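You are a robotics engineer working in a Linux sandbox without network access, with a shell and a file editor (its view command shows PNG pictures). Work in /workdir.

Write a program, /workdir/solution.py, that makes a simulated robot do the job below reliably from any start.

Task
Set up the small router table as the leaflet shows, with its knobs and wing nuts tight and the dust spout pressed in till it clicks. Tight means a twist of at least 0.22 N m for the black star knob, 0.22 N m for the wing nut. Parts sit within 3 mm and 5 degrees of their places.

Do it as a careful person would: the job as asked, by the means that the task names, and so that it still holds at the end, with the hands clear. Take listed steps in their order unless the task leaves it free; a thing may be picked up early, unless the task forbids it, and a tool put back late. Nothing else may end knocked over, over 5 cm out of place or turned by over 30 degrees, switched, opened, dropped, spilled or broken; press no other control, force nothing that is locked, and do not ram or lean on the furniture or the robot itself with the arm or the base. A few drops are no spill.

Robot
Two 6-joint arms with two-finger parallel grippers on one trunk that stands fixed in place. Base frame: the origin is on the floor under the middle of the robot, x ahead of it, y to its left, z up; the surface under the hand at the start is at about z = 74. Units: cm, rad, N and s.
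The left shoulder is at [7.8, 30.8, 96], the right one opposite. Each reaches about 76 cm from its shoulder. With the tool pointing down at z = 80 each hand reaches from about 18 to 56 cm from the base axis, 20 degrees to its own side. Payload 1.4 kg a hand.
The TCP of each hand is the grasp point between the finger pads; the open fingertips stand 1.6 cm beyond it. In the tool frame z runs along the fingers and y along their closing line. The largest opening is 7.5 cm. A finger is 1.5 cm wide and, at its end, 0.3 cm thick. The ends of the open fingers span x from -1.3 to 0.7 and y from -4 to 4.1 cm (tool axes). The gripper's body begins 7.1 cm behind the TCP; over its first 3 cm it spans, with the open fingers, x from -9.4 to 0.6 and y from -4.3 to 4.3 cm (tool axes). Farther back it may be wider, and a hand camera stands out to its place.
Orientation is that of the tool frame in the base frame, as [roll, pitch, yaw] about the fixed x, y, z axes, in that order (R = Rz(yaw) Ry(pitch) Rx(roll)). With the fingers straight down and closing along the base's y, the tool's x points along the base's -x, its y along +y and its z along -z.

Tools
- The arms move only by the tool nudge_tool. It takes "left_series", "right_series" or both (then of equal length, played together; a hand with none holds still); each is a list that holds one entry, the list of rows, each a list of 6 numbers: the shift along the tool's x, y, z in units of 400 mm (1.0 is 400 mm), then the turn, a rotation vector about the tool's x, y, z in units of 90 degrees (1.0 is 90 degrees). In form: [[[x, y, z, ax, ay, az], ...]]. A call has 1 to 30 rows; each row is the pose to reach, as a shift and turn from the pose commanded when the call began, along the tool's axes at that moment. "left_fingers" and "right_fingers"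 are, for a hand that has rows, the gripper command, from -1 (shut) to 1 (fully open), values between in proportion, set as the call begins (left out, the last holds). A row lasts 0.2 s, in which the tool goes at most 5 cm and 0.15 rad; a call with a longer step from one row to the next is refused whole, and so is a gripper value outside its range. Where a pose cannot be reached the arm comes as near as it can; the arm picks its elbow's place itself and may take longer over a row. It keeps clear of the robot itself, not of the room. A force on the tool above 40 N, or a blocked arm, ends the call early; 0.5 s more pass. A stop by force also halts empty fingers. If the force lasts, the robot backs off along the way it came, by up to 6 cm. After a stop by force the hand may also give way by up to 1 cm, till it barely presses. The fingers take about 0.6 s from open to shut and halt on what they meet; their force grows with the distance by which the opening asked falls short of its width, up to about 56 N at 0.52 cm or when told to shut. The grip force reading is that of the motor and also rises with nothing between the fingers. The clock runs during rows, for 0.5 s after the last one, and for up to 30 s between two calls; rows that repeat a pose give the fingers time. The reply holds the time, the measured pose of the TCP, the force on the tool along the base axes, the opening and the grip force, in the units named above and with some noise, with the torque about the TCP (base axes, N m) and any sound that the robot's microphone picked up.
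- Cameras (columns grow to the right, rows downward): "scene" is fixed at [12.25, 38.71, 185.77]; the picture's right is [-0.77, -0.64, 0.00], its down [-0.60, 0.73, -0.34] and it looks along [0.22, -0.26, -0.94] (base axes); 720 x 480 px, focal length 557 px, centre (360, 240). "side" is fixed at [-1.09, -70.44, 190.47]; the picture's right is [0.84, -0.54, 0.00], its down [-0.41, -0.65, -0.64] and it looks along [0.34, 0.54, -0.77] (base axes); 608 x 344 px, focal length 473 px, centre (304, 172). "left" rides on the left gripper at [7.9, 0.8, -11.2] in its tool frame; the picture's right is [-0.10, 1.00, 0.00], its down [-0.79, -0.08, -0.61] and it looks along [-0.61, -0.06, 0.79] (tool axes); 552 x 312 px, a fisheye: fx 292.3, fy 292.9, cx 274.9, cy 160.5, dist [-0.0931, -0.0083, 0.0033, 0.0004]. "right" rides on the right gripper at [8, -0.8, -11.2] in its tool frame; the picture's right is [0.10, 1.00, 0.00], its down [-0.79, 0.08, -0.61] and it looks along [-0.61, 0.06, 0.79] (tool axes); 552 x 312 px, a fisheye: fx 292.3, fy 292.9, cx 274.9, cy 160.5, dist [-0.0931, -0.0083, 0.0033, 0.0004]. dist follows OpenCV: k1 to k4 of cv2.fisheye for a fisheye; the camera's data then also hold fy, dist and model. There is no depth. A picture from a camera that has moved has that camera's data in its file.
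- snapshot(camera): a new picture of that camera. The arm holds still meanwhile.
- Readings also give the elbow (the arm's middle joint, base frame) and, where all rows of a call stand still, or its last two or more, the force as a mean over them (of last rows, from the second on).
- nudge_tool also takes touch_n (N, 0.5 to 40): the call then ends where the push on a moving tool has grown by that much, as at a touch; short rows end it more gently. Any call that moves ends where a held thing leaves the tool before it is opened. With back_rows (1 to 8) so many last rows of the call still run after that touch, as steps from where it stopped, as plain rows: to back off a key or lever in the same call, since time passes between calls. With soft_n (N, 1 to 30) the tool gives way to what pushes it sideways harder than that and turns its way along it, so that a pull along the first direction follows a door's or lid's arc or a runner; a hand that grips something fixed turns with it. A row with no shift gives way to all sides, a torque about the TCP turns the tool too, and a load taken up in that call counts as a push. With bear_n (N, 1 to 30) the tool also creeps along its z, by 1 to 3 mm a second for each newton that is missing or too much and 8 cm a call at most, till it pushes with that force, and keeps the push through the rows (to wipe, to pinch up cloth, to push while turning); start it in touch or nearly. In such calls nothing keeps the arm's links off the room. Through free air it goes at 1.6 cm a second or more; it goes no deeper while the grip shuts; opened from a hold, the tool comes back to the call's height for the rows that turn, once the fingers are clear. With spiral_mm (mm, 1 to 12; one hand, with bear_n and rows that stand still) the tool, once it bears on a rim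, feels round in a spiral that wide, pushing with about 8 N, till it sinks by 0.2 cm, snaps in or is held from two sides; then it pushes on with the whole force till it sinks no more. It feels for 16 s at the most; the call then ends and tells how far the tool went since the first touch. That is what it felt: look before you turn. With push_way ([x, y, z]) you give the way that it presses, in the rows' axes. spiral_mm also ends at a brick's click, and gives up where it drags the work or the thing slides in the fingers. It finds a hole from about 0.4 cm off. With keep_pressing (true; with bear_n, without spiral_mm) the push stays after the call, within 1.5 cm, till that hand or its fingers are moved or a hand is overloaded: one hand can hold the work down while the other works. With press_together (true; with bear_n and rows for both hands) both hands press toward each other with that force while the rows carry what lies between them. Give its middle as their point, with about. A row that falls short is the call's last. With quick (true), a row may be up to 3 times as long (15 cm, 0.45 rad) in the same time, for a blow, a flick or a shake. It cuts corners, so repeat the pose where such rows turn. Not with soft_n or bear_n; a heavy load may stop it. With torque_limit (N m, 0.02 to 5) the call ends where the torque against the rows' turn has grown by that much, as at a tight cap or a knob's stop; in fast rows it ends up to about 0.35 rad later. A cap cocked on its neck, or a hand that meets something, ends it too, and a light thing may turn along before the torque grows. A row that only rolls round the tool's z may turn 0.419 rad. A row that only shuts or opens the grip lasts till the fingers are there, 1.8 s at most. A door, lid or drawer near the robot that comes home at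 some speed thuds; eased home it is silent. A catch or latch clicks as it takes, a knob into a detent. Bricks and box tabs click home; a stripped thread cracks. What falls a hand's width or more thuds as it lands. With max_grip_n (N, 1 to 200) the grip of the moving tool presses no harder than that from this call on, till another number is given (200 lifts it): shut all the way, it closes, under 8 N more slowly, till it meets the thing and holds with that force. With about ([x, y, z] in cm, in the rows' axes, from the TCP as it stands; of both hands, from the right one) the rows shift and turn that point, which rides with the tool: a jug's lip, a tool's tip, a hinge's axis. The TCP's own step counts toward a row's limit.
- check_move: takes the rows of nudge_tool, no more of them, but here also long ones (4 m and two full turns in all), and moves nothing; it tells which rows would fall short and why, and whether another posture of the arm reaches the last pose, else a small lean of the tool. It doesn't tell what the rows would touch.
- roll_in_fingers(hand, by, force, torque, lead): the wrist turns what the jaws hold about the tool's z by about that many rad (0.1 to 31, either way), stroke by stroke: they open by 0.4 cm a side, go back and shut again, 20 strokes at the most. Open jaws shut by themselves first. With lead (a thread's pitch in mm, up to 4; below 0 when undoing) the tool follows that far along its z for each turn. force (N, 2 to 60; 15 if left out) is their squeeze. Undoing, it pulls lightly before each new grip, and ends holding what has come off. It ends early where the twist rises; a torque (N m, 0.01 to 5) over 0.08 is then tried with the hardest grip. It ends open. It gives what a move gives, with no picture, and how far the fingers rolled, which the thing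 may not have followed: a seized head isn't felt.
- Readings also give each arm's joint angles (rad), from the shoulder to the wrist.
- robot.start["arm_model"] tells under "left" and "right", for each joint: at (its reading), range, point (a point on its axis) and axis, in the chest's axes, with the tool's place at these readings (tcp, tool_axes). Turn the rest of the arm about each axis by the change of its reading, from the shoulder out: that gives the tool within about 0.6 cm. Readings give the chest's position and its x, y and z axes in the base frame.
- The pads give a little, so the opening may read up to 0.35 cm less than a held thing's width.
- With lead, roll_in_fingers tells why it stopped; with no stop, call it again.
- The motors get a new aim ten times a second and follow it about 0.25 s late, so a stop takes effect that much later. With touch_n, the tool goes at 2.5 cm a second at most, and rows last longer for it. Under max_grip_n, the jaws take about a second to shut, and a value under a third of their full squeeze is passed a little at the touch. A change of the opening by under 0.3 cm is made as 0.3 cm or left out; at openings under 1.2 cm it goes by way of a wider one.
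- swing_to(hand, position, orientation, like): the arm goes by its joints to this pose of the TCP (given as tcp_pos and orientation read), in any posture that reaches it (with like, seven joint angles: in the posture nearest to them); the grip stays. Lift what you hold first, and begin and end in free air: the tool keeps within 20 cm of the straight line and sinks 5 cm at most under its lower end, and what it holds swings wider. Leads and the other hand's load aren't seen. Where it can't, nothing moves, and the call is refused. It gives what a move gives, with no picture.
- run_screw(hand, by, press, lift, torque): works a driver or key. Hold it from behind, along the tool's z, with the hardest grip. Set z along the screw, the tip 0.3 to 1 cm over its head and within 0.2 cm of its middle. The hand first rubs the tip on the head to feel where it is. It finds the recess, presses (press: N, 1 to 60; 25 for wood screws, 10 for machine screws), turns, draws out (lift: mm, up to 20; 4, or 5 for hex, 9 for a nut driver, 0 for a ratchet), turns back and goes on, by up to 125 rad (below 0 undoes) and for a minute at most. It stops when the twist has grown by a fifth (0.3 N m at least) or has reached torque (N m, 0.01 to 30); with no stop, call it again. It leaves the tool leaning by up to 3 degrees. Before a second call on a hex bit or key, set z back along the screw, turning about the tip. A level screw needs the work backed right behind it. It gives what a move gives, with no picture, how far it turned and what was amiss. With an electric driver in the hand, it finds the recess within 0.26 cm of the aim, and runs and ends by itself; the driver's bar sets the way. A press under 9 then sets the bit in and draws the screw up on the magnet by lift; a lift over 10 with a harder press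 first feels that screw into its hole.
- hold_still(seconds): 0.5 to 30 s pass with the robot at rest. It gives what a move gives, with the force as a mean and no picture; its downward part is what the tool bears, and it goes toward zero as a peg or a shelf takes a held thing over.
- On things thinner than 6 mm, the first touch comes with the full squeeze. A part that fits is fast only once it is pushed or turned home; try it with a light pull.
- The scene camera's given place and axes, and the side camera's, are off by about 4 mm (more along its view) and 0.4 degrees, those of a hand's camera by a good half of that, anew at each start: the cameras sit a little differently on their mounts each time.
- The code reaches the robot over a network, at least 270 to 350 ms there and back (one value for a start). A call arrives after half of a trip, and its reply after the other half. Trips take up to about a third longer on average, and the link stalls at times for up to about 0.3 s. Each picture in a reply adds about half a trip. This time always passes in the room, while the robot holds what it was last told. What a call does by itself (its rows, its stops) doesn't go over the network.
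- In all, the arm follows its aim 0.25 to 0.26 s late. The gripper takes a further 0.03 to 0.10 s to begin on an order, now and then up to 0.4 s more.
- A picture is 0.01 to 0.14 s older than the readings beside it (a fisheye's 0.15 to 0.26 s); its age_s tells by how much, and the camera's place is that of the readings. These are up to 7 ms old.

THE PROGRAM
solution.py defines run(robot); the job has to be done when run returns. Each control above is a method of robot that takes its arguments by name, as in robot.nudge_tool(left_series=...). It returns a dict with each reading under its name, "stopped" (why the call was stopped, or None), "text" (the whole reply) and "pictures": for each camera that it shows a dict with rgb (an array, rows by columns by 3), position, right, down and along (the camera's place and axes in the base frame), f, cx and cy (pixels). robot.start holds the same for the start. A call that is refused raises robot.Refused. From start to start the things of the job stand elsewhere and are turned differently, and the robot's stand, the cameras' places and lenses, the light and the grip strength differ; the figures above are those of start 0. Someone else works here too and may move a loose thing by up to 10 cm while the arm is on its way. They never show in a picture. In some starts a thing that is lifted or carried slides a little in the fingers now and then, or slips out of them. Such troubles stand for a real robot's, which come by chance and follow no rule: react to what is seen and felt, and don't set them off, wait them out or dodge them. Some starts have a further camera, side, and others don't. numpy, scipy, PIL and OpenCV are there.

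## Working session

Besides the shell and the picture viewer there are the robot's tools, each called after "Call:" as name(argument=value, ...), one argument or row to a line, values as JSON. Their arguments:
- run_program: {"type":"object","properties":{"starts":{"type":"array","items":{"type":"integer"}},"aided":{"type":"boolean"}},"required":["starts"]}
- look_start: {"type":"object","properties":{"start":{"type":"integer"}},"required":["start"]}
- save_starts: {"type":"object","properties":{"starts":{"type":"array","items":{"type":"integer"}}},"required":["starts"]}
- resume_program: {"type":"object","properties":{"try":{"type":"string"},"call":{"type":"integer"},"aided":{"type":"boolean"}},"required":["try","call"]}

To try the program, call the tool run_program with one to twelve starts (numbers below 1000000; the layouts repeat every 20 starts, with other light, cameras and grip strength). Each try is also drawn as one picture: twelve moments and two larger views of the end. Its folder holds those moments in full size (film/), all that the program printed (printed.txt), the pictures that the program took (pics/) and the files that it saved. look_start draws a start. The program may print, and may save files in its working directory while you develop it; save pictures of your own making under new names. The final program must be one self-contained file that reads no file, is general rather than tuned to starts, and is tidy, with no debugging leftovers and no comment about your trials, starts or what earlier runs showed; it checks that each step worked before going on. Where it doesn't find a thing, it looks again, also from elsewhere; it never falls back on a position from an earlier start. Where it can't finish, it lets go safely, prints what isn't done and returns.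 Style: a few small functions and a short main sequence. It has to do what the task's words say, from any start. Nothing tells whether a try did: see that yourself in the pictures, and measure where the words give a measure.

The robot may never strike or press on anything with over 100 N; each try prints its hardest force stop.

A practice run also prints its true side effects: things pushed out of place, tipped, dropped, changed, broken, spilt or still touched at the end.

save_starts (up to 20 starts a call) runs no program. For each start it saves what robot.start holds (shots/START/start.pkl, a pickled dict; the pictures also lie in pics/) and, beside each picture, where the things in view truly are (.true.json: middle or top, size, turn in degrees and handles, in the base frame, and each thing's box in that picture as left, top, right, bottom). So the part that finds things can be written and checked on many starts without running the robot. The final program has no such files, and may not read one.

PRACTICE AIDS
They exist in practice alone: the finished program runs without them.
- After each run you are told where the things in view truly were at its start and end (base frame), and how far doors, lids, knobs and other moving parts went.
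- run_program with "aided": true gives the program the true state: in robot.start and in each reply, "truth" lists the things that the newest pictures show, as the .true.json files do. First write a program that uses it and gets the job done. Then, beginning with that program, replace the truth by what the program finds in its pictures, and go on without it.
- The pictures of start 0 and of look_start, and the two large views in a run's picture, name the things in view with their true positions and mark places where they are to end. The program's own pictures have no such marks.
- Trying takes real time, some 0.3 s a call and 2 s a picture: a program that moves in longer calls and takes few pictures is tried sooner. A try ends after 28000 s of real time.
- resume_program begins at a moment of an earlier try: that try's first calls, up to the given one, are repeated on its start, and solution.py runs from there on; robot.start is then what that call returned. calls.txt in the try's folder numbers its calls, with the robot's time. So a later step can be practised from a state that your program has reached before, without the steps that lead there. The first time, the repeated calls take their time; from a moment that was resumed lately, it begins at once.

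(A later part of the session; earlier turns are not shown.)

```bash
cd /workdir && cat src/j_hand.py
```

```text
# ---------------------------------------------------------------- moving things about

def approach(shop, arm, part, G, width):
    """Puts the open fingers round a part for grasp G, looking at it on the way."""
    travel(shop, arm, hands_at(part, part.T, G) @ shift(z=-4), width + LEAD)
    for back in (4, 2.2):
        arm.arrive(hands_at(part, part.T, G) @ shift(z=-back), 1)
        sight_part(shop, arm, part)
    arm.press(shift(z=-.1) @ hands_at(part, part.T, G), speed=1)
    arm.arrive(hands_at(part, part.T, G), .65)


def back_off(arm, opening):
    arm.grip(opening)
    arm.line(arm.hand() @ shift(z=-4), 1.5)


def seize(shop, arm, part, G, width):
    approach(shop, arm, part, G, width)
    arm.grip(0)
    log('grip', part.name, arm.width, rd(arm))  #dev
    if abs(arm.width - width) > (.85 if part.name == 'nut' else .55):
        back_off(arm, width + LEAD)
        raise Trouble(f'the fingers missed the {part.name}')
    aimed = between(np.eye(4), inv(arm.hand()) @ part.T @ G)
    part.origin = part.T
    part.gripped = part.T = shift(aimed[0], 0, aimed[2]) @ turn(Y, aimed[4]) @ inv(G)
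    shop.things.remove(part)
    arm.held = part


def pick(shop, arm, part, G, width):
    seize(shop, arm, part, G, width)
    arm.line(shift(z=2) @ arm.hand() @ shift(z=-1), 1.5)
    sight_held(arm, arm.look())


def release(shop, arm):
    part, opening = arm.held, arm.width + 1.3
    part.T, arm.held = arm.hand() @ part.T, None
    shop.things.append(part)
    back_off(arm, opening)


def put(shop, arm, T):
    """Sets the held part down on the bench."""
    part = arm.held
    travel(shop, arm, shift(z=2) @ T @ inv(part.T) @ shift(z=-1))
    with suppress(Trouble):
        sight_held(arm, arm.look())
    arm.line(shift(z=.6) @ T @ inv(part.T), 1.5)
    arm.press(shift(z=-.15) @ T @ inv(part.T))
    release(shop, arm)
    part.T = level(part.T, T)


def rolled(part, steps):
    """So much of these steps as goes across a lying round part: it rolls, and only half as far."""
    across = np.cross(part.T[:3, 2], Z) * (len(part.kind.spins) > 6)
    return (steps @ across)[..., None] * across


def stroke(part, step, hold):
    """The fingertips' way in drawing a part by this step: over the start, start, end, over the end. With hold, they press
    on its top, so much of the way from the middle of its bulk to its leading edge; without, they set down behind it."""
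    bulk, rolls = max(part.body.corners, key=lambda corners: ConvexHull(corners).volume), rolled(part, step)
    middle, way, outline = at(part.T, bulk.mean(0)) - rolls / 4, unit(step - rolls), at(part.T, part.body.edges[:, :3])
    if hold is None:
        end = np.r_[(middle + way * ((outline - middle) @ way).min() + step)[:2], max(outline[:, 2].min(), outline[:, 2].max() - 1.5)]
        start = end - step - 1.5 * way
    else:
        columns = middle + np.arange(0, 16, .5)[:, None, None] * way + np.arange(5, -1, -.05)[:, None] * Z
        hits = part.gaps(columns) < 0
        column = int(hold * hits.any(1).argmin())
        start = columns[column, hits[column].argmax()]
        end = start + step
    over = (outline[:, 2].max() + .6 - start[2]) * Z
    return shift(*np.array([start + over, start, end, end + over]).T)


def in_the_way(shop, mover, gaps, margin):
    """For the ways that a thing may be drawn, given a function for its gaps to another thing along each (way, moment):
    what the things in each way cost, and these things."""
    blocking = {thing: near.min(1) < np.minimum(margin, near[:, 0] - .1) for thing in shop.others(mover) for near in [gaps(thing)]}
    costs = sum(blocked * (5 if thing in shop.loose() and thing.name != 'fence' else 999) for thing, blocked in blocking.items())
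    return costs, lambda way: [thing for thing in blocking if blocking[thing][way]]


def drag_tool(arm, tips, opening, things):
    """The cost and the pose of the hand, from its fingertips, with which they go this way most easily."""
    rolls, leans, sides = combinations(np.arange(-6, 7) * .3, np.arange(-1, 22) * .06, np.arange(-3, 4) * .25)
    tools = turn(Z, arm.bearing(tips[1, :3, 3]) + sides) @ turn(Y, -leans) @ DOWN @ turn(Z, rolls)
    tools = tools @ shift(*np.tanh(5 * tools[:, 2, :2].T) * [[.55], [.3 + opening / 2]], -1.5)  # the tips' lower corner bears
    q = arm.solve(np.array([tips[0] @ tools @ shift(z=-4), tips[1:3].mean(0) @ tools, *tips[1:, None] @ tools]))
    chosen = np.isfinite(strain(q).sum(0))
    edgewise = 10 * tools[:, 2, 0] ** 2 * (not opening)  # shut fingers that press with their edge slip off
    q, cost = q[:, chosen], (leans ** 2 + sides ** 2 + .1 * rolls ** 2 + edgewise)[chosen] + arm.dislike(q[2, chosen])
    gap, bench = clearances(arm, q, gripper_balls(opening), things, 1)
    cost += (strain(q) + np.where((gap < 0) | (bench < -.15), np.inf, (1 - gap) ** 2)).sum(0)
    return (cost.min(), tools[chosen][cost.argmin()]) if len(cost) else (np.inf, None)


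def best_drag(shop, arm, part):
    """A step along the bench that makes the part easier to take: its cost, the step, how to hold the part, the hand's
    pose from its fingertips, and the parts in the way."""
    steps = at(turn(Z, np.arange(32) * pi / 16), np.outer([2.6, *range(4, 23, 2)], X)).reshape(-1, 3)
    steps = steps[norm(rolled(part, steps), axis=1) < 2.7]
    ways, gains = at(part.T, part.body.edges[::7, :3]) + steps[:, None, None] * np.linspace(0, 1, 9)[:, None, None], steps - rolled(part, steps) / 2
    costs, blocking = in_the_way(shop, part, lambda thing: thing.gaps(ways).min(2), .5)
    costs = costs + grasp_costs(arm, part, shift(*gains.T) @ part.T, shop.others(part), grasps(part))[0].min((1, 2)).clip(0, 5)
    costs += .3 * (arm.distance(part.middle() + gains) - 46).clip(0) + .05 * norm(steps, axis=1)
    costs += 999 * (inside(shop.bench, ways[:, -1]).min(1) < min(.5, inside(shop.bench, ways[0, 0]).min()))
    slippery = 8 * (part.name in ('knob', 'nut', 'guard'))
    holds = {None: 999 * (norm(rolled(part, np.eye(3))) > .5), .2: 1.5 + slippery, .7: 3 + slippery}
    for cost, k, hold in sorted(((cost + poor, k, hold) for k, cost in enumerate(costs) for hold, poor in holds.items()), key=lambda way: way[0])[:400]:
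        step = steps[k] * min(1, (5 if holds[None] else 8) / norm(steps[k]))
        effort, tool = drag_tool(arm, stroke(part, step, hold), 0 if hold else 1, shop.others(part, *blocking(k)))
        if cost + effort < 999:
            log('drag', part.name, arm.name, step, 'hold', hold, 'cost', cost.round(1), effort.round(1), [t.name for t in blocking(k)], 'lean', np.degrees(np.arccos(-tool[2, 2])).round())  #dev
            return cost + effort, step, hold, tool, blocking(k)
    return np.inf,


def drag(shop, part):
    """Draws a part along the bench with the fingertips, after clearing its way. Gives it as it is seen then."""
    cost, *plan = min(((*best_drag(shop, arm, part), arm) for arm in shop.arms if arm.distance(part.middle()) < 80), key=lambda plan: plan[0], default=[np.inf])
    if cost == np.inf:
        raise Trouble(f'the {part.name} is out of reach')
    step, hold, tool, blocking, arm = plan
    if blocking:
        stow(shop, blocking[0], [Thing(part.name, shift(*step * k + [x, y, 0]) @ part.T) for k in (0, 1, 2) for x, y in ring(3, n=4)])
        return examine(shop, part)
    travel(shop, arm, stroke(part, step, hold)[0] @ tool @ shift(z=-4), .01 if hold else 1)
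    arm.arrive(stroke(part, step, hold)[0] @ tool @ shift(z=-4), 1)
    sight_part(shop, arm, part)
    (above, start, end, after), before, weight = stroke(part, step, hold) @ tool, part.middle(), (5 if hold else 1.5) * Z
    arm.line(above, 1)
    arm.press(start, -weight)
    posture = arm.q
    log('pressed', between(start, arm.hand()) * [10, 10, 10, 1e3, 1e3, 1e3], rd(arm))  #dev
    arm.press(end, .7 * weight[2] * unit(step) - weight, .8)
    log('drawn', (arm.hand() @ inv(tool) - end @ inv(tool))[:3, 3] * 10, rd(arm))  #dev
    arm.line(after, 1)
    part.T = shift(*step - rolled(part, step) / 2) @ part.T
    part = examine(shop, part)
    log('dragged', step, part and part.middle() - before)  #dev
    if part and (part.middle() - before) @ step < .25 * step @ step:
        arm.spurned.append(posture)
    return part


def carry(shop, part, place, keep_off=()):
    """Takes the part toward its place on the table, and leaves it in the left hand once it is held fit to go there.
    Gives the place as the part is turned. Without a place, the part goes to a free spot."""
    name = part.name
    for _ in range(15):
        goal = None if place is None else shop.table.T @ place
        leg = first_leg(shop, part, goal, keep_off)
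        if leg is None:
            part = free(shop, part, goal)
        else:
            arm, G, width, target, last = leg
            pick(shop, arm, part, G, width)
            if last:
                return inv(shop.table.T) @ target
            put(shop, arm, target)
            part = examine(shop, part)
        if part is None:
            raise Trouble(f'the {name} is lost from sight')
        if leg and goal is None:
            return None
    raise Trouble(f'the {name} did not get where it should')


def free(shop, part, goal):
    """For a part with no way to its goal: moves a neighbour or the table if that is in the way, or else drags the part.
    Gives the part as it is seen then."""
    near = sorted(set(shop.loose()) - {part}, key=lambda thing: part.gaps(thing.middle(), 20))[:3 * (goal is not None)]
    for count, neighbour in enumerate(near, 1):
        leg = first_leg(shop, part, goal, ignored=near[:count])
        if leg:
            stow(shop, neighbour, [Thing(part.name, shift(x, y) @ T) for T in (part.T, leg[3]) for x, y in ring(4, n=6)])
            return examine(shop, part)
    if not part.on_top() and first_leg(shop, part, goal, ignored=[shop.table]) and bring_table(shop, part):
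        return examine(shop, part)
    return drag(shop, part)


def stow(shop, part, keep_off):
    part = examine(shop, part)
    if part:
        carry(shop, part, None, keep_off)


def hauled(T, studs, steps):
    """The poses that the table goes through as these studs are drawn by these steps; it trails behind."""
    poses = [T @ shift(*0 * studs.T)]
    for _ in range(6):
        arms = (poses[-1][:, :3, :3] @ studs[..., None])[..., 0] * [1, 1, 0]
        angles, pivots = np.cross(arms, steps / 6)[:, 2] / (16 ** 2 + (arms ** 2).sum(1)), poses[-1][:, :3, 3] + arms
        poses.append(shift(*(pivots + steps / 6).T) @ turn(Z, angles) @ shift(*-pivots.T) @ poses[-1])
    return np.stack(poses, 1)


def best_haul(shop, cramped):
    """How to draw the table so that the next places come within the left arm's reach, and a cramped part gets room:
    the stud, its step, the table's poses and the parts in the way. None if there is no need, or no way."""
    arm, table, names = shop.arms[0], shop.table, [name for name, _ in shop.steps]
    reach = np.array([dict(fence=56, guard=56, block=56).get(name, 49) for name in names])
    fence_first = 'fence' in names and all(first_leg(shop, fence, table.T @ FENCE) for fence in shop.named('fence'))
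    places, soon = [place[:3, 3] for _, place in shop.steps], 1 if fence_first else 4
    if 'riser' not in names or (arm.distance(at(table.T, places)) < reach)[:soon].all() and not cramped:
        return None
    studs = STUDS[[True, True, names.count('washer') > 1, 'washer' in names]]
    k, ways, lengths = combinations(np.arange(len(studs)), np.arange(36) * pi / 18, np.arange(0, 19, 2))
    studs, steps = studs[k], lengths[:, None] * turn(Z, ways)[:, :3, 0]
    poses = hauled(table.T, studs, steps)
    rim, beyond = at(poses, table.body.edges[:216:4, :3] - 7.6 * Z), (arm.distance(at(poses[:, -1], places)) - reach + 2).clip(0)
    cost = lengths / 4 + 3 * beyond[:, :soon].sum(1) + .5 * beyond.sum(1) + (arm.distance(at(table.T, studs)) - 52).clip(0)
    cost += (1 - inside(shop.bench, rim[:, -1]).min(1)).clip(0) ** 3 / 4 + 20 * poses[:, -1, 0, 0] ** 2
    if cramped:
        cost += 4 * (8 - norm(rim[:, -1] - cramped.middle(), axis=2).min(1)).clip(0)
    clearing, blocking = in_the_way(shop, table, lambda thing: thing.gaps(rim).min(2), 2)
    best = (cost + clearing).argmin()
    log('haul', studs[best], steps[best], 'cost', cost[best].round(1), 'far', beyond[best].round(), 'yaw', np.degrees(between(table.T, poses[best, -1])[5]).round(), 'edge', inside(shop.bench, rim[best, -1]).min().round(1), [t.name for t in blocking(best)])  #dev
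    if lengths[best]:
        return studs[best], steps[best], poses[best], blocking(best)


def haul(shop, stud, step):
    """Draws the table by a stud."""
    arm, handle = shop.arms[0], Thing('stud', shift(*at(shop.table.T, stud)))
    choice = grasps(handle)
    bare = shop.table.without(lambda corners: norm(corners.mean(0)[:2] - stud[:2]) < .1)
    costs = grasp_costs(arm, handle, handle.T[None], shop.others(shop.table) + [bare], choice)[1, 0]
    ends = shift(*step) @ handle.T @ handle.kind.spins[:, None] @ choice[0]
    costs += strain(arm.solve(ends))
    if np.isinf(costs.min()):
        raise Trouble('the table cannot be taken hold of')
    spin, g = np.unravel_index(costs.argmin(), costs.shape)
    G = handle.kind.spins[spin] @ choice[0][g]
    travel(shop, arm, hands_at(handle, handle.T, G) @ shift(z=-4), 2.8)
    if sight_table(shop, arm, arm.look(), .3) is None:
        raise Trouble('the table is not where it was')
    start = hands_at(handle, shift(*at(shop.table.T, stud)), G)
    arm.line(start, 1)
    arm.grip(0)
    log('stud', arm.width)  #dev
    arm.press(shift(*step) @ start, 7 * unit(step), 1)
    log('hauled', between(shift(*step) @ start, arm.hand()) * [10, 10, 10, 1e3, 1e3, 1e3], rd(arm))  #dev
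    arm.relax()
    shop.table.T = hauled(shop.table.T, stud[None], between(start, arm.hand())[None, :3] * [1, 1, 0])[0, -1]
    back_off(arm, 2.8)


def bring_table(shop, cramped=None):
    """Draws the table nearer, or away from a cramped part, if need be; its way is cleared first. Tells whether it moved."""
    before = shop.table.T
    for _ in range(6):
        plan = best_haul(shop, cramped)
        if plan is None:
            break
        stud, step, poses, blocking = plan
        if blocking:
            stow(shop, blocking[0], [Thing('table', T @ shift(x, y)) for T in poses[2::2] for x, y in ring(2, n=4)])
            continue
        haul(shop, stud, step)
        if not look_at_table(shop, shop.arms[0], 1):
            raise Trouble('the table is not where it should be')
    return norm(between(before, shop.table.T)[:2]) > 1
```

```bash
cd /workdir && cat src/k_job.py
```

```text
# ---------------------------------------------------------------- fitting the parts

PECKS = np.vstack([np.zeros((3, 2)), ring(.07, n=4), ring(.13, n=8), ring(.2, n=10)]) * [1.3, .9]  # along the hand's x and y


def hover(shop, arm, place, height):
    """Brings the held part so high above its place. Gives the pose of that place, as the hand's camera has it."""
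    for _ in range(2):
        view = arm.look()
        table = sight_table(shop, arm, view)
        sight_held(arm, view)
        if table is None:
            raise Trouble('the table is not where it was')
        arm.line(shift(z=height) @ table @ place @ inv(arm.held.T), 1)
    return table @ place


def height_over(arm, seat):
    return (arm.hand() @ arm.held.T)[2, 3] - seat[2, 3]


def touched(arm, rise):
    """Corrects the held part's distance from the camera, as a touch shows it to be so much higher."""
    part, hand = arm.held, arm.hand()
    ray = part.body.middle(hand @ part.T) - arm.camera()[:3, 3]
    part.T, part.gripped = (inv(hand) @ slid(hand @ T, ray, .8 * np.clip(rise, -.3, .3)) for T in (part.T, part.gripped))


def start_on(shop, arm, place):
    """Sets the held part on its studs, its thread or its holes, feeling about if need be. Gives the seat that it found."""
    part, top = arm.held, arm.held.kind.travel
    travel(shop, arm, shift(z=top + 1.3) @ shop.table.T @ place @ inv(part.T))
    for n, aside in enumerate(PECKS):
        if n % 5 == 0:
            arm.line(shift(z=top + .6) @ shop.table.T @ place @ inv(part.T), 1)
            middle = hover(shop, arm, place, top + .5)
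        seat = shift(*arm.hand()[:2, :2] @ aside) @ middle
        arm.line(shift(z=top + .2) @ seat @ inv(part.T), 1)
        arm.press(shift(z=top - .6) @ seat @ inv(part.T), speed=.3)
        log('peck', part.name, n, between(seat, arm.hand() @ part.T) * [10, 10, 10, 1e3, 1e3, 1e3], rd(arm), tru(shop, part.name, place, True), (arm.friction * 1e3).round().ravel())  #dev
        if part.name not in THREADS and height_over(arm, seat) < top - .35:
            return seat
        touched(arm, top - height_over(arm, seat))
        if part.name in THREADS and thread_takes(arm, seat):
            return seat
    raise Trouble(f'the {part.name} does not go in')


def twist(arm, seat, start, end):
    """Turns the hand clockwise about a thread's axis; start and end are (angle, height)."""
    angles, heights = np.linspace(start, end, int(abs(end[0] - start[0]) / .12) + 2)[1:].T
    arm.follow(arm.solve(seat @ shift(z=heights) @ turn(Z, -angles) @ inv(arm.held.T)))


def thread_takes(arm, seat):
    """Gives the held part a short turn and a light pull. Tells whether it holds."""
    height = arm.held.kind.travel - .4
    twist(arm, seat, (0, height), (min(.8, 1.9 - arm.q[5]), height))
    arm.relax()
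    arm.held.fast = arm.holds()
    return arm.held.fast


def reach_round(arm, seat, start, end):
    """Opens the fingers, turns them about a thread's axis and grips again."""
    arm.relax()
    arm.grip(5.1)
    twist(arm, seat, start, end)
    arm.grip(0)


def take_hub(arm, seat, height):
    """Changes the grip on a nut from its wings' tips, which slip under a twist, to its hub."""
    quarter, drop = np.copysign(pi / 2, arm.q[5] + .1), at(inv(arm.held.T), TIPS)[:, 2].min() - .3
    reach_round(arm, seat, (0, height), (-quarter, height - drop))
    arm.held.T = arm.held.T @ shift(z=drop) @ turn(Z, -quarter)


def screw_down(arm, seat):
    """Turns the held part clockwise, half a turn at a time, till it is tight."""
    part, lead = arm.held, THREADS[arm.held.name] / (2 * pi)
    seat = seat @ turn(Z, between(seat, arm.hand() @ part.T)[5])
    angle, height, tight = 0, part.kind.travel - lead * part.turned, False
    arm.press(seat @ shift(z=height) @ inv(part.T))
    if part.name == 'nut':
        take_hub(arm, seat, height)
    while not tight:
        if arm.q[5] > 1.4:
            reach_round(arm, seat, (angle, height), (angle - pi, height))
            angle -= pi
        if height < -.25 or arm.width < .6:
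            part.fast, part.turned = (True, part.turned) if height > -.25 else (False, 0)
            raise Trouble(f'the {part.name} does not get tight')
        step = min(1.6 - arm.q[5], max(height / lead - 6, .3))
        part.turned += step
        twist(arm, seat, (angle, height), (angle + step, height - lead * step))
        angle, height = angle + step, height - lead * step
        tight = arm.reply[arm.name + '_moment'][2] > .38
        log('screw', round(angle, 2), round(height * 10, 2), between(seat @ shift(z=height) @ turn(Z, -angle), arm.hand() @ part.T) * [10, 10, 10, 1e3, 1e3, 1e3], rd(arm))  #dev
    arm.relax()


def regrip(arm):
    """Lets the held part straighten in its seat."""
    arm.relax()
    arm.grip(arm.width + 1)
    arm.grip(0)


def press_home(arm, seat):
    """Presses the held part down, harder and harder, till it sits."""
    for n, force in enumerate((0, 4, 8, 2, 6, 12)):
        if n == 3:
            regrip(arm)
        arm.press(shift(z=-.05) @ seat @ inv(arm.held.T), -force * Z)
        log('press', force, between(seat, arm.hand() @ arm.held.T) * [10, 10, 10, 1e3, 1e3, 1e3], rd(arm))  #dev
        if height_over(arm, seat) < .15:
            break
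    arm.relax()


def snap_in(arm, seat):
    """Presses the held spout down till it clicks."""
    arm.press(seat @ inv(arm.held.T), -3 * Z)
    for _ in range(4):
        regrip(arm)
        hand = arm.hand()
        for force in (10, 18, 22, 26, 30):
            if not arm.held.clicked:
                arm.press(hand, -force * Z)
                log('press', force, between(hand, arm.hand()) * [10, 10, 10, 1e3, 1e3, 1e3], rd(arm), arm.reply.get('heard'))  #dev
        arm.press(hand)
        if arm.held.clicked:
            return
    raise Trouble('the spout does not click')


def sits(shop, arm, part, place):
    """Tells whether the hand's camera shows the part in its place."""
    view, part.T = arm.look(), shop.table.T @ place
    table = sight_table(shop, arm, view)
    if table is None:
        return False
    seen, share, _ = locate(view, part.body, table @ place, within(.2, .2, .15, .02, .02, .1), ASTRAY, shop.cover(part))
    log('check', part.name, round(share, 2), between(table @ place, seen) * [10, 10, 10, 57, 57, 57], tru(shop, part.name, place))  #dev
    shot('check', view, part, seen)  #dev
    return share > part.kind.share and norm(between(table @ place, seen)[:3]) < .35


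def check(shop, arm, part, place):
    """Sees whether the part sits in its place, if need be from elsewhere."""
    for _ in range(3):
        if sits(shop, arm, part, place):
            return
        arm.spurned.append(arm.q)
        travel(shop, arm, viewpoint(shop, arm, at(part.T, part.body.edges[::7, :3]), 18), 7.5)
    raise Trouble(f'the {part.name} does not sit in its place')


def left_on(shop, arm, name, place):
    """Looks for a part that was left at this place, on its way home. Gives it, or None."""
    part = next((part for part in shop.named(name) if part.fast), Thing(name, shop.table.T @ place))
    travel(shop, arm, viewpoint(shop, arm, at(shop.table.T @ place, part.body.edges[::7, :3]), 16), 7.5)
    view = arm.look()
    table = sight_table(shop, arm, view)
    if table is None:
        raise Trouble('the table is not where it was')
    poses = [table @ place @ shift(z=height) @ spin for height in np.arange(0, part.kind.travel + .2, .4)
             for spin in part.kind.lying(np.eye(4), .15 if name in THREADS else 7)]
    seen, share, _ = max((refine(view, part.body, T, within(.1, .1, .3, .02, .02, .1), [(shop.table.body, table)]) for T in poses), key=lambda fit: fit[1])
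    log('left on', name, round(share, 2), between(table @ place, seen) * [10, 10, 10, 57, 57, 57], tru(shop, name, place))  #dev
    shot('left', view, part, seen)  #dev
    if share > .55 or part.fast:
        part.T = shop.table.T @ inv(table) @ seen
        shop.things = [thing for thing in shop.others(part) if thing.name != name or thing.gaps(part.middle()) > 1] + [part]
        return part


def take_over(shop, arm, part, place):
    """Grips a part that was left on its way home. Gives its seat."""
    choice = grasps(part)
    costs = grasp_costs(arm, part, part.T[None], shop.others(part), choice, .1)[0, 0]
    spin, g = np.unravel_index(costs.argmin(), costs.shape)
    seize(shop, arm, part, part.kind.spins[spin] @ choice[0][g], choice[1][g])
    seat = level(arm.hand() @ part.T, shop.table.T @ place)
    return shift(*(shop.table.T @ place)[:3, 3] - seat[:3, 3]) @ seat


def fit(shop):
    """Does the next step, and makes the part one with the table."""
    (name, place), arm = shop.steps[0], shop.arms[0]
    part = left_on(shop, arm, name, place) if shop.begun else None
    if not part:
        shop.begun = False
        bring_table(shop)
        place, shop.begun = carry(shop, seek(shop, name), place), True
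        freeze(shop, ('held', place))  #dev
    seat = take_over(shop, arm, part, place) if part else start_on(shop, arm, place)
    part = arm.held
    dict(knob=screw_down, nut=screw_down, spout=snap_in).get(name, press_home)(arm, seat)
    release(shop, arm)
    if name in THREADS:
        place = place @ turn(Z, between(shop.table.T @ place, part.T)[5])
    elif not part.clicked:
        check(shop, arm, part, place)
    log('DONE', name, tru(shop, name, place, True))  #dev
    shop.things.remove(part)
    shop.table.body, shop.begun = shop.table.body.joined(part.body, place, name == 'fence'), False


def set_aside(shop, arm):
    """Puts the held part down where there is room; one that does not come off the table stays there."""
    part = arm.held
    part.fast = part.fast or arm.holds()
    if part.fast:
        return release(shop, arm)
    arm.line(shift(z=3) @ arm.hand(), 1)
    poses = np.array([part.origin, *stages(shop, part, shop.things)])
    costs = grasp_costs(arm, part, poses, shop.things, (inv(part.T)[None], np.array([arm.width]), np.zeros(1)))[1, ..., 0]
    stage, spin = np.unravel_index(costs.argmin(), costs.shape)
    T = poses[stage] @ part.kind.spins[spin]
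    arm.spurned.append(arm.solve(T @ inv(part.T)))
    put(shop, arm, T)


def lower(shop, arm):
    """Sets the held part down on whatever is under it."""
    points = at(arm.hand() @ arm.held.T, arm.held.body.edges[::5, :3]) - np.arange(0, 40, .2)[:, None, None] * Z
    meets = (np.minimum(gaps_to(shop.things, points), points[..., 2] - BENCH) < 0).any(1)
    arm.press(shift(z=-.2 * meets.argmax()) @ arm.hand(), speed=1)
    release(shop, arm)


def let_go(shop, arm):
    """Empties the hand and draws it back."""
    arm.settle()
    for way in [set_aside] * 4 + [lower] * 2:
        with suppress(Trouble):
            if arm.held and not arm.held.fast:
                arm.grip(0)
                arm.held = arm.held if arm.width > .6 else None
            if arm.held:
                way(shop, arm)
    with suppress(Trouble):
        if not arm.held and (gaps_to(shop.things, arm.hand()[:3, 3]) < 3 or arm.hand()[2, 3] < BENCH + 6):
            back_off(arm, arm.width + 1.5)


def persist(shop, step):
    """Does a step; after any trouble it lets go, looks over the bench and tries again."""
    for arm in shop.arms:
        arm.spurned = []
    for attempt in range(9):
        try:
            if attempt:
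                survey(shop)
            return step(shop)
        except Exception as error:
            log('TROUBLE', error if isinstance(error, Trouble) else traceback.format_exc())  #dev
            reason = str(error)
        for arm in shop.arms:
            arm.spurned.append(arm.q)
            let_go(shop, arm)
    raise Trouble(reason)


def get_ready(shop):
    for arm in shop.arms:
        arm.settle()
    survey(shop)
    for arm in shop.arms:
        calibrate(shop, arm)
    take_stock(shop, dict(STEPS))
    leftmost = max(at(thing.T, thing.body.edges[:, :3])[:, 1].max() for thing in shop.loose() + [shop.table])
    shop.things.append(Thing('stores', shift(0, leftmost + 5, BENCH)))


def run(robot):
    shop = Shop(robot)
    try:
        persist(shop, get_ready)
        while shop.steps:
            freeze(shop, len(STEPS) - len(shop.steps))  #dev
            persist(shop, fit)
            shop.steps.pop(0)
    except Trouble as trouble:
        log('GAVE UP', trouble)  #dev
        print(f'Stopped, as {trouble}. Not done:', ', '.join(name for name, _ in shop.steps))
    for arm in shop.arms:
        with suppress(Trouble):
            park(shop, arm)
```

```bash
cd /workdir && cat src/h_plan.py
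```

```text
# ---------------------------------------------------------------- planning

LEAD = 1.8  # how much wider than a grip the fingers open
PLUMB = unit(np.array([-4.4, 0, -24]))  # the way from the TCP to the wrist, in the hand's frame
SIGHT = np.geomspace([1, 1e-3, -1], [8, 1e-3, -14], 10)  # the camera's line of sight


def clearances(arm, q, balls, things, most=4):
    """For each posture, the least gap from the arm and its balls to the things, and that to the bench."""
    _, elbow, wrist, hand = (arm.base() @ T for T in links(q + arm.error[:6]))
    points = np.concatenate([at(hand, balls[:, :3]), at(wrist, [[0, 0, 0]]), at(elbow, [[0, 0, 11], [0, 0, 18]])], -2)
    radii = np.r_[balls[:, 3], 4, 4, 4]
    return gaps_to(things, points, radii, most).min(-1), (points[..., 2] - radii).min(-1) - BENCH


def strain(q):
    """How awkward postures are: near the joints' ends or near full stretch."""
    room = np.minimum(q - LOW, HIGH - q)
    return np.where(room.min(-1) < .025, np.inf, (60 * (.12 - room).clip(0) ** 2).sum(-1) + 20 * (.85 - q[..., 2]).clip(0) ** 2)


def grasps(part):
    """The hand's poses in the part's frame, with their widths and costs."""
    found = []
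    for *middle, way, width, cost in part.kind.grips:
        pitches = np.arange(-35, 35)[:70 // len(part.kind.spins) + 1 if way is Z else None] * .09
        for flip in (0, pi)[:1 + (len(part.kind.spins) == 1 or way is Z)]:
            G = shift(*middle) @ turn(np.cross(Y, way), pi / 2) @ turn(Z, flip) @ DOWN @ turn(Y, pitches) @ shift(.1, 0, -.9)
            balls = gripper_balls(width + .6)
            gaps = Thing(part.name, np.eye(4)).gaps(at(G, balls[:, :3]), balls[:, 3])
            found += [(g, width, cost) for g in G[gaps.min(1) > 0]]
    return [np.array(column) for column in zip(*found)]


def hands_at(part, T, G):
    """The hand's poses for grasps G of the part at T, raised till the fingertips clear what it rests on."""
    hands = T @ G
    return shift(z=(part.body.floor(T) + .05 - at(hands, TIPS)[..., 2].min(-1)).clip(0)) @ hands


def grasp_costs(arm, part, poses, things, choice, rise=0):
    """The costs of taking the part and those of putting it down, each by pose, by spin of the part and by grasp.
    With rise, the part must come down so far."""
    G, widths, poor = choice
    poses = poses[:, None] @ part.kind.spins
    up = np.einsum('psi,gij->psgj', poses[..., 2, :3], G[:, :3, :3])
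    costs, lean = np.full(up.shape[:3], np.inf), np.arccos((up @ PLUMB).clip(-1, 1))
    p, s, g = np.nonzero((lean < (part.kind.lean if rise else 1.1)) & (abs(up[..., 1]) < .55))
    hands = hands_at(part, poses[p, s], G[g])
    q = arm.solve(hands)
    cost = strain(q) + poor[g] + lean[p, s, g] ** 2 * (12 if rise else 1) + 3 * up[p, s, g, 1] ** 2
    cost += strain(arm.solve(shift(z=rise) @ hands @ shift(z=-4))) + strain(arm.solve(shift(z=rise + 2) @ hands @ shift(z=-1)))
    cost += .3 * (q[:, 5] + .2).clip(0) * (rise and part.name in THREADS) + arm.dislike(q)
    cost += 3 * (gaps_to(things, at(hands, SIGHT), 0, .3).min(1) < .3)
    for width in set(widths):
        chosen = np.isfinite(cost) & (widths[g] == width)
        if chosen.any():
            balls = gripper_balls(min(width + LEAD * .7, 7.5))
            gap, bench = clearances(arm, q[chosen], np.vstack([balls, balls[32:] - [0, 0, 4, 0]]), things, 1)
            cost[chosen] += np.where((gap < 0) | (bench < -.2), np.inf, 2 * (1 - gap).clip(0) ** 2 + 5 * (-bench).clip(0))
    costs[p, s, g] = cost
    return np.array([costs + 15 * (.55 - up @ unit(SIGHT[-1])).clip(0) ** 2, costs])  # a flat view tells little


def stages(shop, part, things):
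    """Free poses where the part may be put down: in reach of the left arm, of both arms, and of the right one."""
    lying = np.vstack([part.kind.lying(down, pi / 8) for down in part.kind.downs])
    spots = plane(shop.bench.min(0), shop.bench.max(0), BENCH + 1, 2.5).reshape(-1, 3)
    spots = spots[(gaps_to(things, spots) > 2.5) & (inside(shop.bench, spots) > 3.5) & (spots[:, 0] < 62)]
    poses = part.body.resting(shift(*np.moveaxis(spots[:, None] - part.body.middle(lying), -1, 0)) @ lying)
    points = at(poses, part.body.edges[::len(part.body.edges) // 30, :3])
    room = np.minimum(gaps_to(things, points), inside(shop.bench, points) - 1).min(2)
    left, right = ((abs(arm.distance(spots) - 40) - 6).clip(0) for arm in shop.arms)
    chosen = [shop.table.T @ shift(x) @ turn(Z, [0, pi] * (part.name == 'fence')) for x in (-4, 4)]  # between the studs
    for far in (left, np.maximum(left, right)) * 6 + (right,) * 2:
        best = (room.max(1) - .04 * far ** 2 - 99 * (room.max(1) < 1.5)).argmax()
        chosen.append(poses[best][room[best] > 1.5])
        room[norm(spots - spots[best], axis=1) < 4] = 0
    return np.vstack(chosen)


def first_leg(shop, part, goal, keep_off=(), ignored=()):
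    """The cheapest way to the goal, by the bench if need be; without a goal, to any free spot. Gives the first arm,
    its grasp, the width, where the part goes and whether that is the goal; or None."""
    things, choice = shop.others(part, *ignored), grasps(part)
    poses = np.array([part.T, *stages(shop, part, things + list(keep_off))])
    costs = np.array([grasp_costs(arm, part, poses, things, choice) for arm in shop.arms])
    left = np.zeros(len(poses))
    if goal is not None:
        final = grasp_costs(shop.arms[0], part, goal[None], things, choice, part.kind.travel)
        costs, poses = np.concatenate([costs, [final, final + np.inf]], 2), np.vstack([poses, [goal]])
        left = np.r_[left + np.inf, 0]
    takes, puts = costs.min(3).swapaxes(0, 1)
    for _ in range(4):
        onward = puts + left[:, None] + 1.5
        left = np.minimum(left, (takes + onward[:, 1:].min(1, initial=np.inf, keepdims=True)).min((0, 2)))
    total = takes[:, :1] + onward[:, 1:]
    if np.isinf(total.min(initial=np.inf)):
        log('plan', part.name, 'NONE', part.middle(), 'take', takes[:, 0].min(1), 'goal', puts[0, -1].min(), len(poses))  #dev
        return None
    a, stage, g = np.unravel_index(total.argmin(), total.shape)
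    take, put = part.kind.spins[costs[a, [0, 1], [0, stage + 1], :, g].argmin(1)]
    log('plan', part.name, part.middle()[:2], len(poses), 'cost', total.min().round(1), shop.arms[a].name, 'first', takes[a, 0, g].round(1), 'to', 'goal' if goal is not None and stage == len(poses) - 2 else poses[stage + 1][:2, 3], puts[a, stage + 1, g].round(1), 'lean', *(np.degrees(np.arccos(max(-1, min(1, -(T @ choice[0][g])[2, 2])))).round() for T in (part.T @ take, poses[stage + 1] @ put)))  #dev
    return shop.arms[a], take @ choice[0][g], choice[1][g], poses[stage + 1] @ put @ inv(take), goal is not None and stage == len(poses) - 2


def curve(knots, t):
    return np.c_[(1 - t) ** 3, 3 * t * (1 - t) ** 2, 3 * t * t * (1 - t), t ** 3] @ knots


def route(shop, arm, end):
    """Joint angles along a short way to the end that keeps the hand, and what it holds, clear of the things."""
    start, rng, balls = arm.angles(), np.random.default_rng(0), gripper_balls(arm.width)
    if arm.held:
        outline = at(arm.held.T, arm.held.body.edges[::9, :3])
        balls = np.vstack([balls, np.c_[outline, np.full(len(outline), .1)]])
    knots = np.tile([start, start, end, end], (70, 1, 1))
    knots[:, 1:3] += np.array([[1], [-1]]) * (end - start) * rng.uniform(0, .4, (70, 2, 1)) ** 1.5
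    knots[1:, 1:3, 1:4] += rng.uniform(0, 1, (69, 2, 1)) * (rng.normal([.1, 1.2, 1.1], .25, (69, 2, 3)) - knots[1:, 1:3, 1:4])
    for spread in (.15, .1, .1, .05, .05):
        knots[:, 1:3] = knots[:, 1:3].clip(LOW + .05, HIGH - .05)
        paths = curve(knots, np.r_[0, eased(11)])
        gaps = np.minimum(*clearances(arm, paths, balls, shop.things))
        lengths = norm(np.diff(paths, axis=1) * [45, 45, 35, 25, 25, 25], axis=2).sum(1)
        costs = lengths + 10 * ((3.5 - gaps).clip(0) ** 2).sum(1) + 300 * (.8 - gaps).clip(0).sum(1)
        if arm.held:
            costs += 5 * (3 - inside(shop.bench, (arm.foot @ links(paths)[3])[..., :3, 3])).clip(0).sum(1)
        best = costs.argmin()
        chosen, gaps, length = knots[best].copy(), gaps[best], lengths[best]
        if gaps[3:-3].min() > 2.5 and not arm.held:
            break
        knots[:] = chosen
        knots[1:, 1:3] += rng.normal(0, spread, (69, 2, 6))
    log('route', arm.name, (arm.foot @ links(end)[3])[:3, 3], 'len', length.round(), 'gap', gaps[[0, -1]], gaps[1:-1].min().round(1))  #dev
    if gaps.min() < min(0, gaps[0]) - .2 or np.minimum(end - LOW, HIGH - end).min() < -.03:
        raise Trouble(f'there is no free way for the {arm.name} arm')
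    return curve(chosen, eased(length / 4.5))


def park(shop, arm):
    q = np.array([np.sign(arm.foot[1, 3]) * 1.4, .1, 1.55, 1.4, 0, 0])
    if abs(arm.angles() - q).max() > .2:
        arm.follow(route(shop, arm, q))


def travel(shop, arm, T, opening=None):
    """Takes the hand to T, with the other arm out of the way."""
    park(shop, shop.arms[arm is shop.arms[0]])
    arm.width = min(opening or arm.width, 7.5)
    arm.follow(route(shop, arm, arm.solve(T)), opening=opening)


def viewpoint(shop, arm, points, distance, posture=None):
    """A pose of the hand from which its camera sees the points from about so far: steeply, or with this roll and lean."""
    rolls, leans, sides, far, down = combinations(np.arange(-4, 5) * .42, np.arange(-1, 6) * .19, (-.4, 0, .4), np.arange(7) * 3 + distance, (.33, .5))
    middle = points.mean(0)
    hands = shift(*middle) @ turn(Z, arm.bearing(middle) + sides) @ turn(Y, -leans) @ DOWN @ turn(Z, rolls)
    hands = hands @ shift(far * np.sin(down) - 8, 0, 11.2 - far * np.cos(down))
    q, eyes = arm.solve(hands), (hands @ arm.mount)[:, :3, 3]
    cost = strain(q) + arm.dislike(q) + far / 12 + sides ** 2 + 4 * (1 - arm.field.shows(at(inv(hands), points)).mean(1))
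    cost += (rolls - posture[0]) ** 2 + 3 * (leans - posture[1]) ** 2 if posture else .1 * rolls ** 2 - 5 * unit(eyes - middle)[:, 2]
    cost += (3 - np.minimum(*clearances(arm, q, gripper_balls(7.5), shop.things))).clip(0) ** 2 * 3
    for thing in shop.named('table', 'leaflet', 'fence'):
        if thing.gaps(middle) > .3:
            cost += 5 * thing.body.hides(at(inv(thing.T), middle), at(inv(thing.T), eyes), -.5)
    return hands[cost.argmin()]
```

```bash
cd /workdir && cat src/e_arm.py src/f_kinds.py
```

```text
class Trouble(Exception):
    """Something that keeps a step from being done as planned."""


class Arm:
    """An arm and what is known of its errors: six joint offsets, the foot's shift and tilt, the camera's mount."""
    STIFFNESS = np.array([80, 80, 80, 10, 10, 10]) * 100  # N cm per rad

    def __init__(self, robot, name):
        self.robot, self.name, start = robot, name, robot.start
        self.foot = shift(*np.add(start['chest position'], [*start['arm_model'][name]['point'][0][:2], 0]))
        self.error = np.r_[.005, .01, .005, np.zeros(7), -.012, np.zeros(7)]
        self.known = within(.012, .01, .015, .05, .035, .04, 1.5, .8, .35, .004, .007, .001, *[.25] * 3, *[.004] * 3)
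        self.friction, self.held, self.spurned = FRICTION.copy(), None, []
        self.read(start)
        self.mount = inv(self.foot @ links(self.q)[3]) @ View(start['pictures'][name]).T
        self.aim, self.field = self.q, self.view(start, np.eye(4), 7.5)

    def read(self, reply):
        T = pose(reply[self.name + '_tcp_pos'], Rotation.from_euler('xyz', reply[self.name + '_orientation']))
        self.q, self.width, self.reply = joints(inv(self.foot) @ T), reply[self.name + '_width'], reply
        if self.held and 'snap' in str(reply.get('heard')):
            self.held.clicked = True

    def angles(self):
        return self.q - PLAY * np.tanh((self.aim - self.q) / .004)

    def base(self):
        return moved(self.foot, self.error[6:12])

    def hand(self):
        """Where the hand truly is."""
        return self.base() @ links(self.angles() + self.error[:6])[3]

    def camera(self, error=None):
        error = self.error if error is None else error
        return moved(self.foot, error[6:12]) @ links(self.angles() + error[:6])[3] @ moved(self.mount, error[12:])

    def doubt(self, T):
        """How far off, as a covariance, the camera may see a thing at T."""
        steps = [between(T, self.camera() @ inv(self.camera(self.error + change)) @ T) for change in np.linalg.cholesky(inv(self.known)).T]
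        return np.transpose(steps) @ steps

    def solve(self, T):
        return joints(inv(self.base()) @ T) - self.error[:6]

    def distance(self, points):
        return norm(points[..., :2] - self.base()[:2, 3], axis=-1)

    def bearing(self, point):
        return np.arctan2(*(point - self.foot[:3, 3])[1::-1])

    def dislike(self, q):
        """A cost for postures like those in which something went wrong."""
        return sum(2 * np.exp(-3 * ((q - other) ** 2).sum(-1)) for other in self.spurned)

    def view(self, reply, hand, width):
        """The picture from the hand's camera, with its true pose and with the gripper masked out."""
        view = View(reply['pictures'][self.name])
        view.T, view.free[-70:, 150:-130] = hand @ moved(self.mount, self.error[12:]), False
        view.blank(gripper(width), hand, 3)
        return view

    def look(self):
        return self.view(self.robot.snapshot(camera=self.name), self.hand(), self.width)

    def learn(self, view, seen, trust, T, doubt):
        """Updates the errors from a thing that the view puts at seen, and that is at T within doubt."""
        weight = np.linalg.cholesky(inv(inv(trust) + inv(within(*np.hypot(doubt, [.08] * 3 + [.003] * 3))))).T
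        prior, sight = np.linalg.cholesky(self.known).T, inv(view.T) @ seen
        fit = least_squares(lambda error: np.r_[prior @ (error - self.error), weight @ between(T, self.camera(error) @ sight)],
                            self.error, x_scale=np.diag(self.known) ** -.5)
        log('learn', self.name, round(fit.cost, 1), between(T, seen) * [10, 10, 10, 1e3, 1e3, 1e3])  #dev
        if fit.cost < 12:
            self.error, self.known = fit.x, fit.jac.T @ fit.jac
        view.T = self.camera()
        return view.T @ sight

    def settle(self):
        """Makes the measured pose the commanded one."""
        T, self.aim = self.foot @ links(self.q)[3], self.q
        with suppress(self.robot.Refused):
            self.read(self.robot.swing_to(hand=self.name, position=T[:3, 3].tolist(),
                                          orientation=Rotation.from_matrix(T[:3, :3]).as_euler('xyz').tolist()))

    def send(self, aims, opening):
        """Commands these joint angles, a row each."""
        aims = np.vstack([self.aim, np.clip(aims, LOW, HIGH)])
        hands = links(aims)[3]
        counts = [int(max(norm(d[:3]) / 4.4, norm(d[3:]) / .13, abs(change).max() / .13)) + 1
                  for d, change in zip(map(between, hands, hands[1:]), np.diff(aims, axis=0))]
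        aims = np.vstack([np.linspace(a, b, n + 1)[1:] for a, b, n in zip(aims, aims[1:], counts)])
        fingers = {} if opening is None else {self.name + '_fingers': min(opening / 3.75 - 1, 1)}
        for part in np.array_split(aims, (len(aims) + 29) // 30):
            rows = [(between(np.eye(4), T) / np.repeat([40, pi / 2], 3)).tolist() for T in inv(links(self.aim)[3]) @ links(part)[3]]
            try:
                self.read(self.robot.nudge_tool(**{self.name + '_series': [rows]}, **fingers))
            except self.robot.Refused as refusal:
                raise Trouble(str(refusal))
            self.aim, reply = part[-1], self.reply
            record(self)  #dev
            if reply['stopped'] or any('out of reach' in key for key in reply):
                log('STOP', {k: v for k, v in reply.items() if k != 'text' and isinstance(v, str)}, rd(self))  #dev
                self.settle()
                raise Trouble(f'the {self.name} arm was stopped')

    def jacobian(self, q):
        hands = links(q + np.vstack([np.zeros(6), 1e-5 * np.eye(6)]))[3]
        return np.array([between(hands[0], T) for T in hands[1:]]).T / 1e-5

    def follow(self, path, push=0 * Z, opening=None):
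        """Takes the joints along a path, leading them by their friction and by their give under a load.
        Gives the way that each joint went last."""
        last, way, aims = self.angles(), np.zeros(6), []
        force = push + Z * (self.held.kind.weight if self.held else 0)
        for q in path:
            moving = abs(q - last) > .001
            way, last = np.where(moving, np.sign(q - last), way), np.where(moving, q, last)
            out = links(q)[2][:2, 3] @ [np.cos(q[0]), np.sin(q[0])] - 24
            up, down = self.friction + np.outer([.0005, .0008], np.eye(6)[1]) * out
            aims.append(q + (up - down) / 2 + way * (up + down) / 2 + force @ self.jacobian(q)[:3] / self.STIFFNESS)
        self.send(aims + aims[-1:], opening)
        log('   follow', self.name, len(path), 'miss', between(self.base() @ links(path[-1] + self.error[:6])[3], self.hand()) * [10, 10, 10, 1e3, 1e3, 1e3])  #dev
        return way

    def straight(self, T, speed):
        """The joints' path that takes the hand straight to T, at about so many cm a row."""
        start = self.hand()
        step = between(start, T)
        shares = eased(max(norm(step[:3]), 30 * norm(step[3:]), 25 * abs(self.solve(T) - self.angles()).max()) / speed)
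        return self.solve(np.array([moved(start, step * share) for share in shares]))

    def line(self, T, speed=3):
        """Moves the hand through free air, and learns the joints' friction from how far they fall short."""
        path, start = self.straight(T, speed), self.angles()
        way = self.follow(path) * (abs(path[-1] - start) > .005)
        self.friction += .3 * ((path[-1] - self.angles()) * way).clip(-.01, .01) * [way > 0, way < 0]
        self.friction = self.friction.clip(.5 * FRICTION, 1.5 * FRICTION)

    def arrive(self, T, tolerance):
        """Sees to it that the hand is at T."""
        for _ in range(3):
            if norm(between(T, self.hand())[:3]) < tolerance:
                return
            self.line(T, 2)
        raise Trouble(f'the {self.name} hand does not get where it should')

    def press(self, T, push=0 * Z, speed=.5):
        """Moves the hand where it meets something, adding a push."""
        self.follow(self.straight(T, speed), push)

    def relax(self):
        self.follow([self.angles()])

    def holds(self):
        """Tells whether what the fingers grip stands a light pull."""
        start = self.hand()
        self.press(shift(z=.8) @ start)
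        log('pull', self.hand()[2, 3] - start[2, 3], rd(self))  #dev
        if self.hand()[2, 3] - start[2, 3] > .4:
            return False
        self.press(start)
        return True

    def grip(self, opening):
        try:
            self.send([self.aim] * 2, opening)
        except Trouble:  # the arm sprang back as the fingers let go
            self.send([self.aim] * 2, opening)


def eased(rows):
    t = np.linspace(0, 1, int(1.5 * rows) + 3)[1:]
    return t * t * (3 - 2 * t)


# ---------------------------------------------------------------- the things of the job

class Kind:
    """A kind of thing: its colour, its turns that change nothing, the ways it can lie (the usual ones first), the ways
    to put it down, where to grip it, how far it slides home, how far the tool may lean for that, its weight, and the
    least share of its edges that a close view shows."""

    def __init__(self, colour, symmetry, rests=((X, 0),), usual=1, downs=(), grips=(), travel=0, lean=.8, weight=0, share=.35):
        self.colour, self.spins = np.array(colour), turn(Z, np.arange(symmetry) * 2 * pi / symmetry)
        self.rests, self.usual = [turn(*rest) for rest in rests], usual
        self.downs = [turn(*down) for down in downs or rests[:min(usual, 2)]]
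        self.grips, self.travel, self.lean, self.weight, self.share = grips, travel, lean, weight, share

    def lying(self, rest, step):
        """The poses in which it lies in this way, turned in steps of this angle."""
        return turn(Z, np.arange(0, 6.28 / (len(self.spins) if abs(rest[2, 2]) > .999 else 1), step)) @ rest


# A colour is log(red / green), log(blue / green) and log(green), less the bench's, then how far each may stray.
# A grip is its middle (x, y, z), the direction in which the fingers close, its width and how poor it is.
WHITE, BLACK = (.23, .16, .8, .13, .15, .5), (.22, .18, -.6, .12, .15, .65)
KINDS = dict(
    table=Kind(WHITE, 1), leaflet=Kind((.25, .05, .7, .16, .25, .55), 1), rack=Kind((.45, -.1, .05, .18, .22, .4), 2),
    stud=Kind(WHITE, 24, grips=[(0, 0, .6, X, .6, 0)]),
    fence=Kind((.29, -.1, .55, .13, .2, .65), 1, travel=2.7, weight=2.5, share=.48,
               grips=[(0, -.8, 2.5, X, 6, 0), (0, -4, 4.45, Y, 1.4, .6), *((x, -4, 3.3, Y, 1.4, 1.5) for x in (-5, 5))]),
    washer=Kind((.23, .16, .68, .13, .15, .65), 24, grips=[(0, 0, .4, X, 2.4, 0)], travel=1.5, share=.27),
    knob=Kind(BLACK, 6, [(X, 0), (X, pi), (X, 1)], grips=[(0, 0, 1.8, X, 3.6, 0)], travel=.7, lean=.3, share=.2),
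    spout=Kind(BLACK, 24, [(Y, 0), (Y, 1.65), (Y, pi)], 2, travel=1.2, lean=.2, share=.23,
               grips=[(0, 0, 3.2, Y, 3.4, 0), (0, 0, 2.6, Z, 5.2, 1)]),
    riser=Kind((.46, -.15, .45, .16, .22, .45), 2, grips=[(0, 0, .6, Y, 3.6, 0)], travel=3),
    featherboard=Kind((.42, -.9, .5, .25, .6, .6), 1, grips=[(0, 0, .6, Y, 5.6, 0)], travel=1.8),
    nut=Kind((.23, .13, .1, .13, .2, 1.4), 2, [(X, 0), (X, pi / 2), (X, 1.99)], 3, [(X, .2), (X, pi / 2)], travel=.5, lean=.3, share=.18,
             grips=[(0, 0, 1.6, X, 3.6, 0), (0, 0, .85, Z, 1.7, 1.5)]),
    guard=Kind((.72, -.55, .05, .3, .75, .7), 1, [(X, .37), (X, 0), (X, -pi / 2), (X, 2.46)], travel=1.2,
               grips=[(x, 1.3, 2.7, Y, 1.4, abs(x) / 9) for x in (-2.2, 0, 2.2)]),
    block=Kind((1, .08, -.3, .45, .22, .7), 2, [(Y, 0), (Y, pi / 2), (Y, .8), (Y, pi), (X, pi / 2)], 3, travel=1.2,
               grips=[(0, 0, 2.5, X, 2.8, 0), (0, 0, 2.5, Y, 4.8, .1)]))

FENCE = shift(0, 5.25, 0)
STEPS = [('fence', FENCE), ('washer', shift(11, 7.15, 1.2)), ('washer', shift(-11, 7.15, 1.2)),
         ('knob', shift(11, 7.15, 2)), ('knob', shift(-11, 7.15, 2)), ('spout', FENCE @ shift(0, -.1, 2.4)),
         ('riser', shift(0, -7.68, 0)), ('featherboard', shift(0, -6.48, 1.2)),
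         ('nut', shift(3.5, -7.68, 2.4)), ('nut', shift(-3.5, -7.68, 2.4)),
         ('guard', FENCE @ shift(0, -5.3, 3.6)), ('block', shift(-12.5, -3.2, -1.2))]
THREADS = dict(knob=.125, nut=.09)  # their pitches
STUDS = np.array([(3.5, -7.68, 1.4), (-3.5, -7.68, 1.4), (11, 7.15, 1.3), (-11, 7.15, 1.3)])


class Thing:
    """Something on the bench or, with T in the hand's frame, in a hand. The score tells how clearly it was seen."""
    fast = clicked = False  # on its way home, it no longer comes off; it has clicked home
    turned = 0  # how far it has been screwed on

    def __init__(self, name, T, score=1):
        self.name, self.T, self.score, self.body, self.kind = name, T, score, SHAPES[name], KINDS.get(name)

    def middle(self):
        return self.body.middle(self.T)

    def on_top(self):
        return self.middle()[2] > TOP - 1

    def without(self, unwanted):
        """The thing without those of its solids whose corners are unwanted."""
        rest = Thing(self.name, self.T)
        rest.body = Body(1)
        for corners in self.body.corners:
            if not unwanted(corners):
                rest.body.solid(corners)
        return rest

    def gaps(self, points, radii=0):
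        return gaps_to([self], points, radii)


def gaps_to(things, points, radii=0, most=4):
    """How far these balls are from the nearest of the things, up to so much."""
    def near(chosen, corners):
        for column, low, high in zip(columns[::-1], corners.min(0)[::-1], corners.max(0)[::-1]):
            chosen = chosen[abs(column[chosen] - (low + high) / 2) - radii[chosen] < (high - low) / 2 + most]
        return chosen

    columns, radii = points.reshape(-1, 3).T.copy(), np.broadcast_to(radii, points.shape[:-1]).ravel()
    gaps, every = np.full(len(radii), most, float), np.arange(len(radii))
    for thing in things:
        about = near(every, at(thing.T, np.vstack(thing.body.corners)))
        for planes, corners in zip(thing.body.solids, thing.body.corners) if len(about) else ():
            chosen, planes = near(about, at(thing.T, corners)), planes @ inv(thing.T)
            gaps[chosen] = np.minimum(gaps[chosen], (planes[:, :3] @ columns[:, chosen] + planes[:, 3:]).max(0) - radii[chosen])
    return gaps.reshape(points.shape[:-1])


class Shop:
    """The arms, the steps still to do and all that is known to be about."""

    def __init__(self, robot):
        self.robot, self.arms, self.steps = robot, [Arm(robot, 'left'), Arm(robot, 'right')], list(STEPS)
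        self.things, self.table, self.bench, self.cameras = [Thing('trunk', np.eye(4))], None, None, {}
        self.begun = False  # the next part has been at its place

    def others(self, *these):
        return [thing for thing in self.things if thing not in these]

    def named(self, *names):
        return [thing for thing in self.things if thing.name in names]

    def loose(self):
        return self.named(*dict(STEPS))

    def lacking(self):
        wanted = Counter(['rack'] + [name for name, _ in self.steps])
        return list((wanted - Counter(thing.name for thing in self.things)).elements())

    def nearest(self, point):
        return min(self.arms, key=lambda arm: arm.distance(point))

    def cover(self, thing):
        """What may hide the thing in a picture."""
        held = [(arm.held.body, arm.hand() @ arm.held.T) for arm in self.arms if arm.held and arm.held is not thing]
        return held + [(other.body, other.T) for other in self.others(thing) if other.kind]
```

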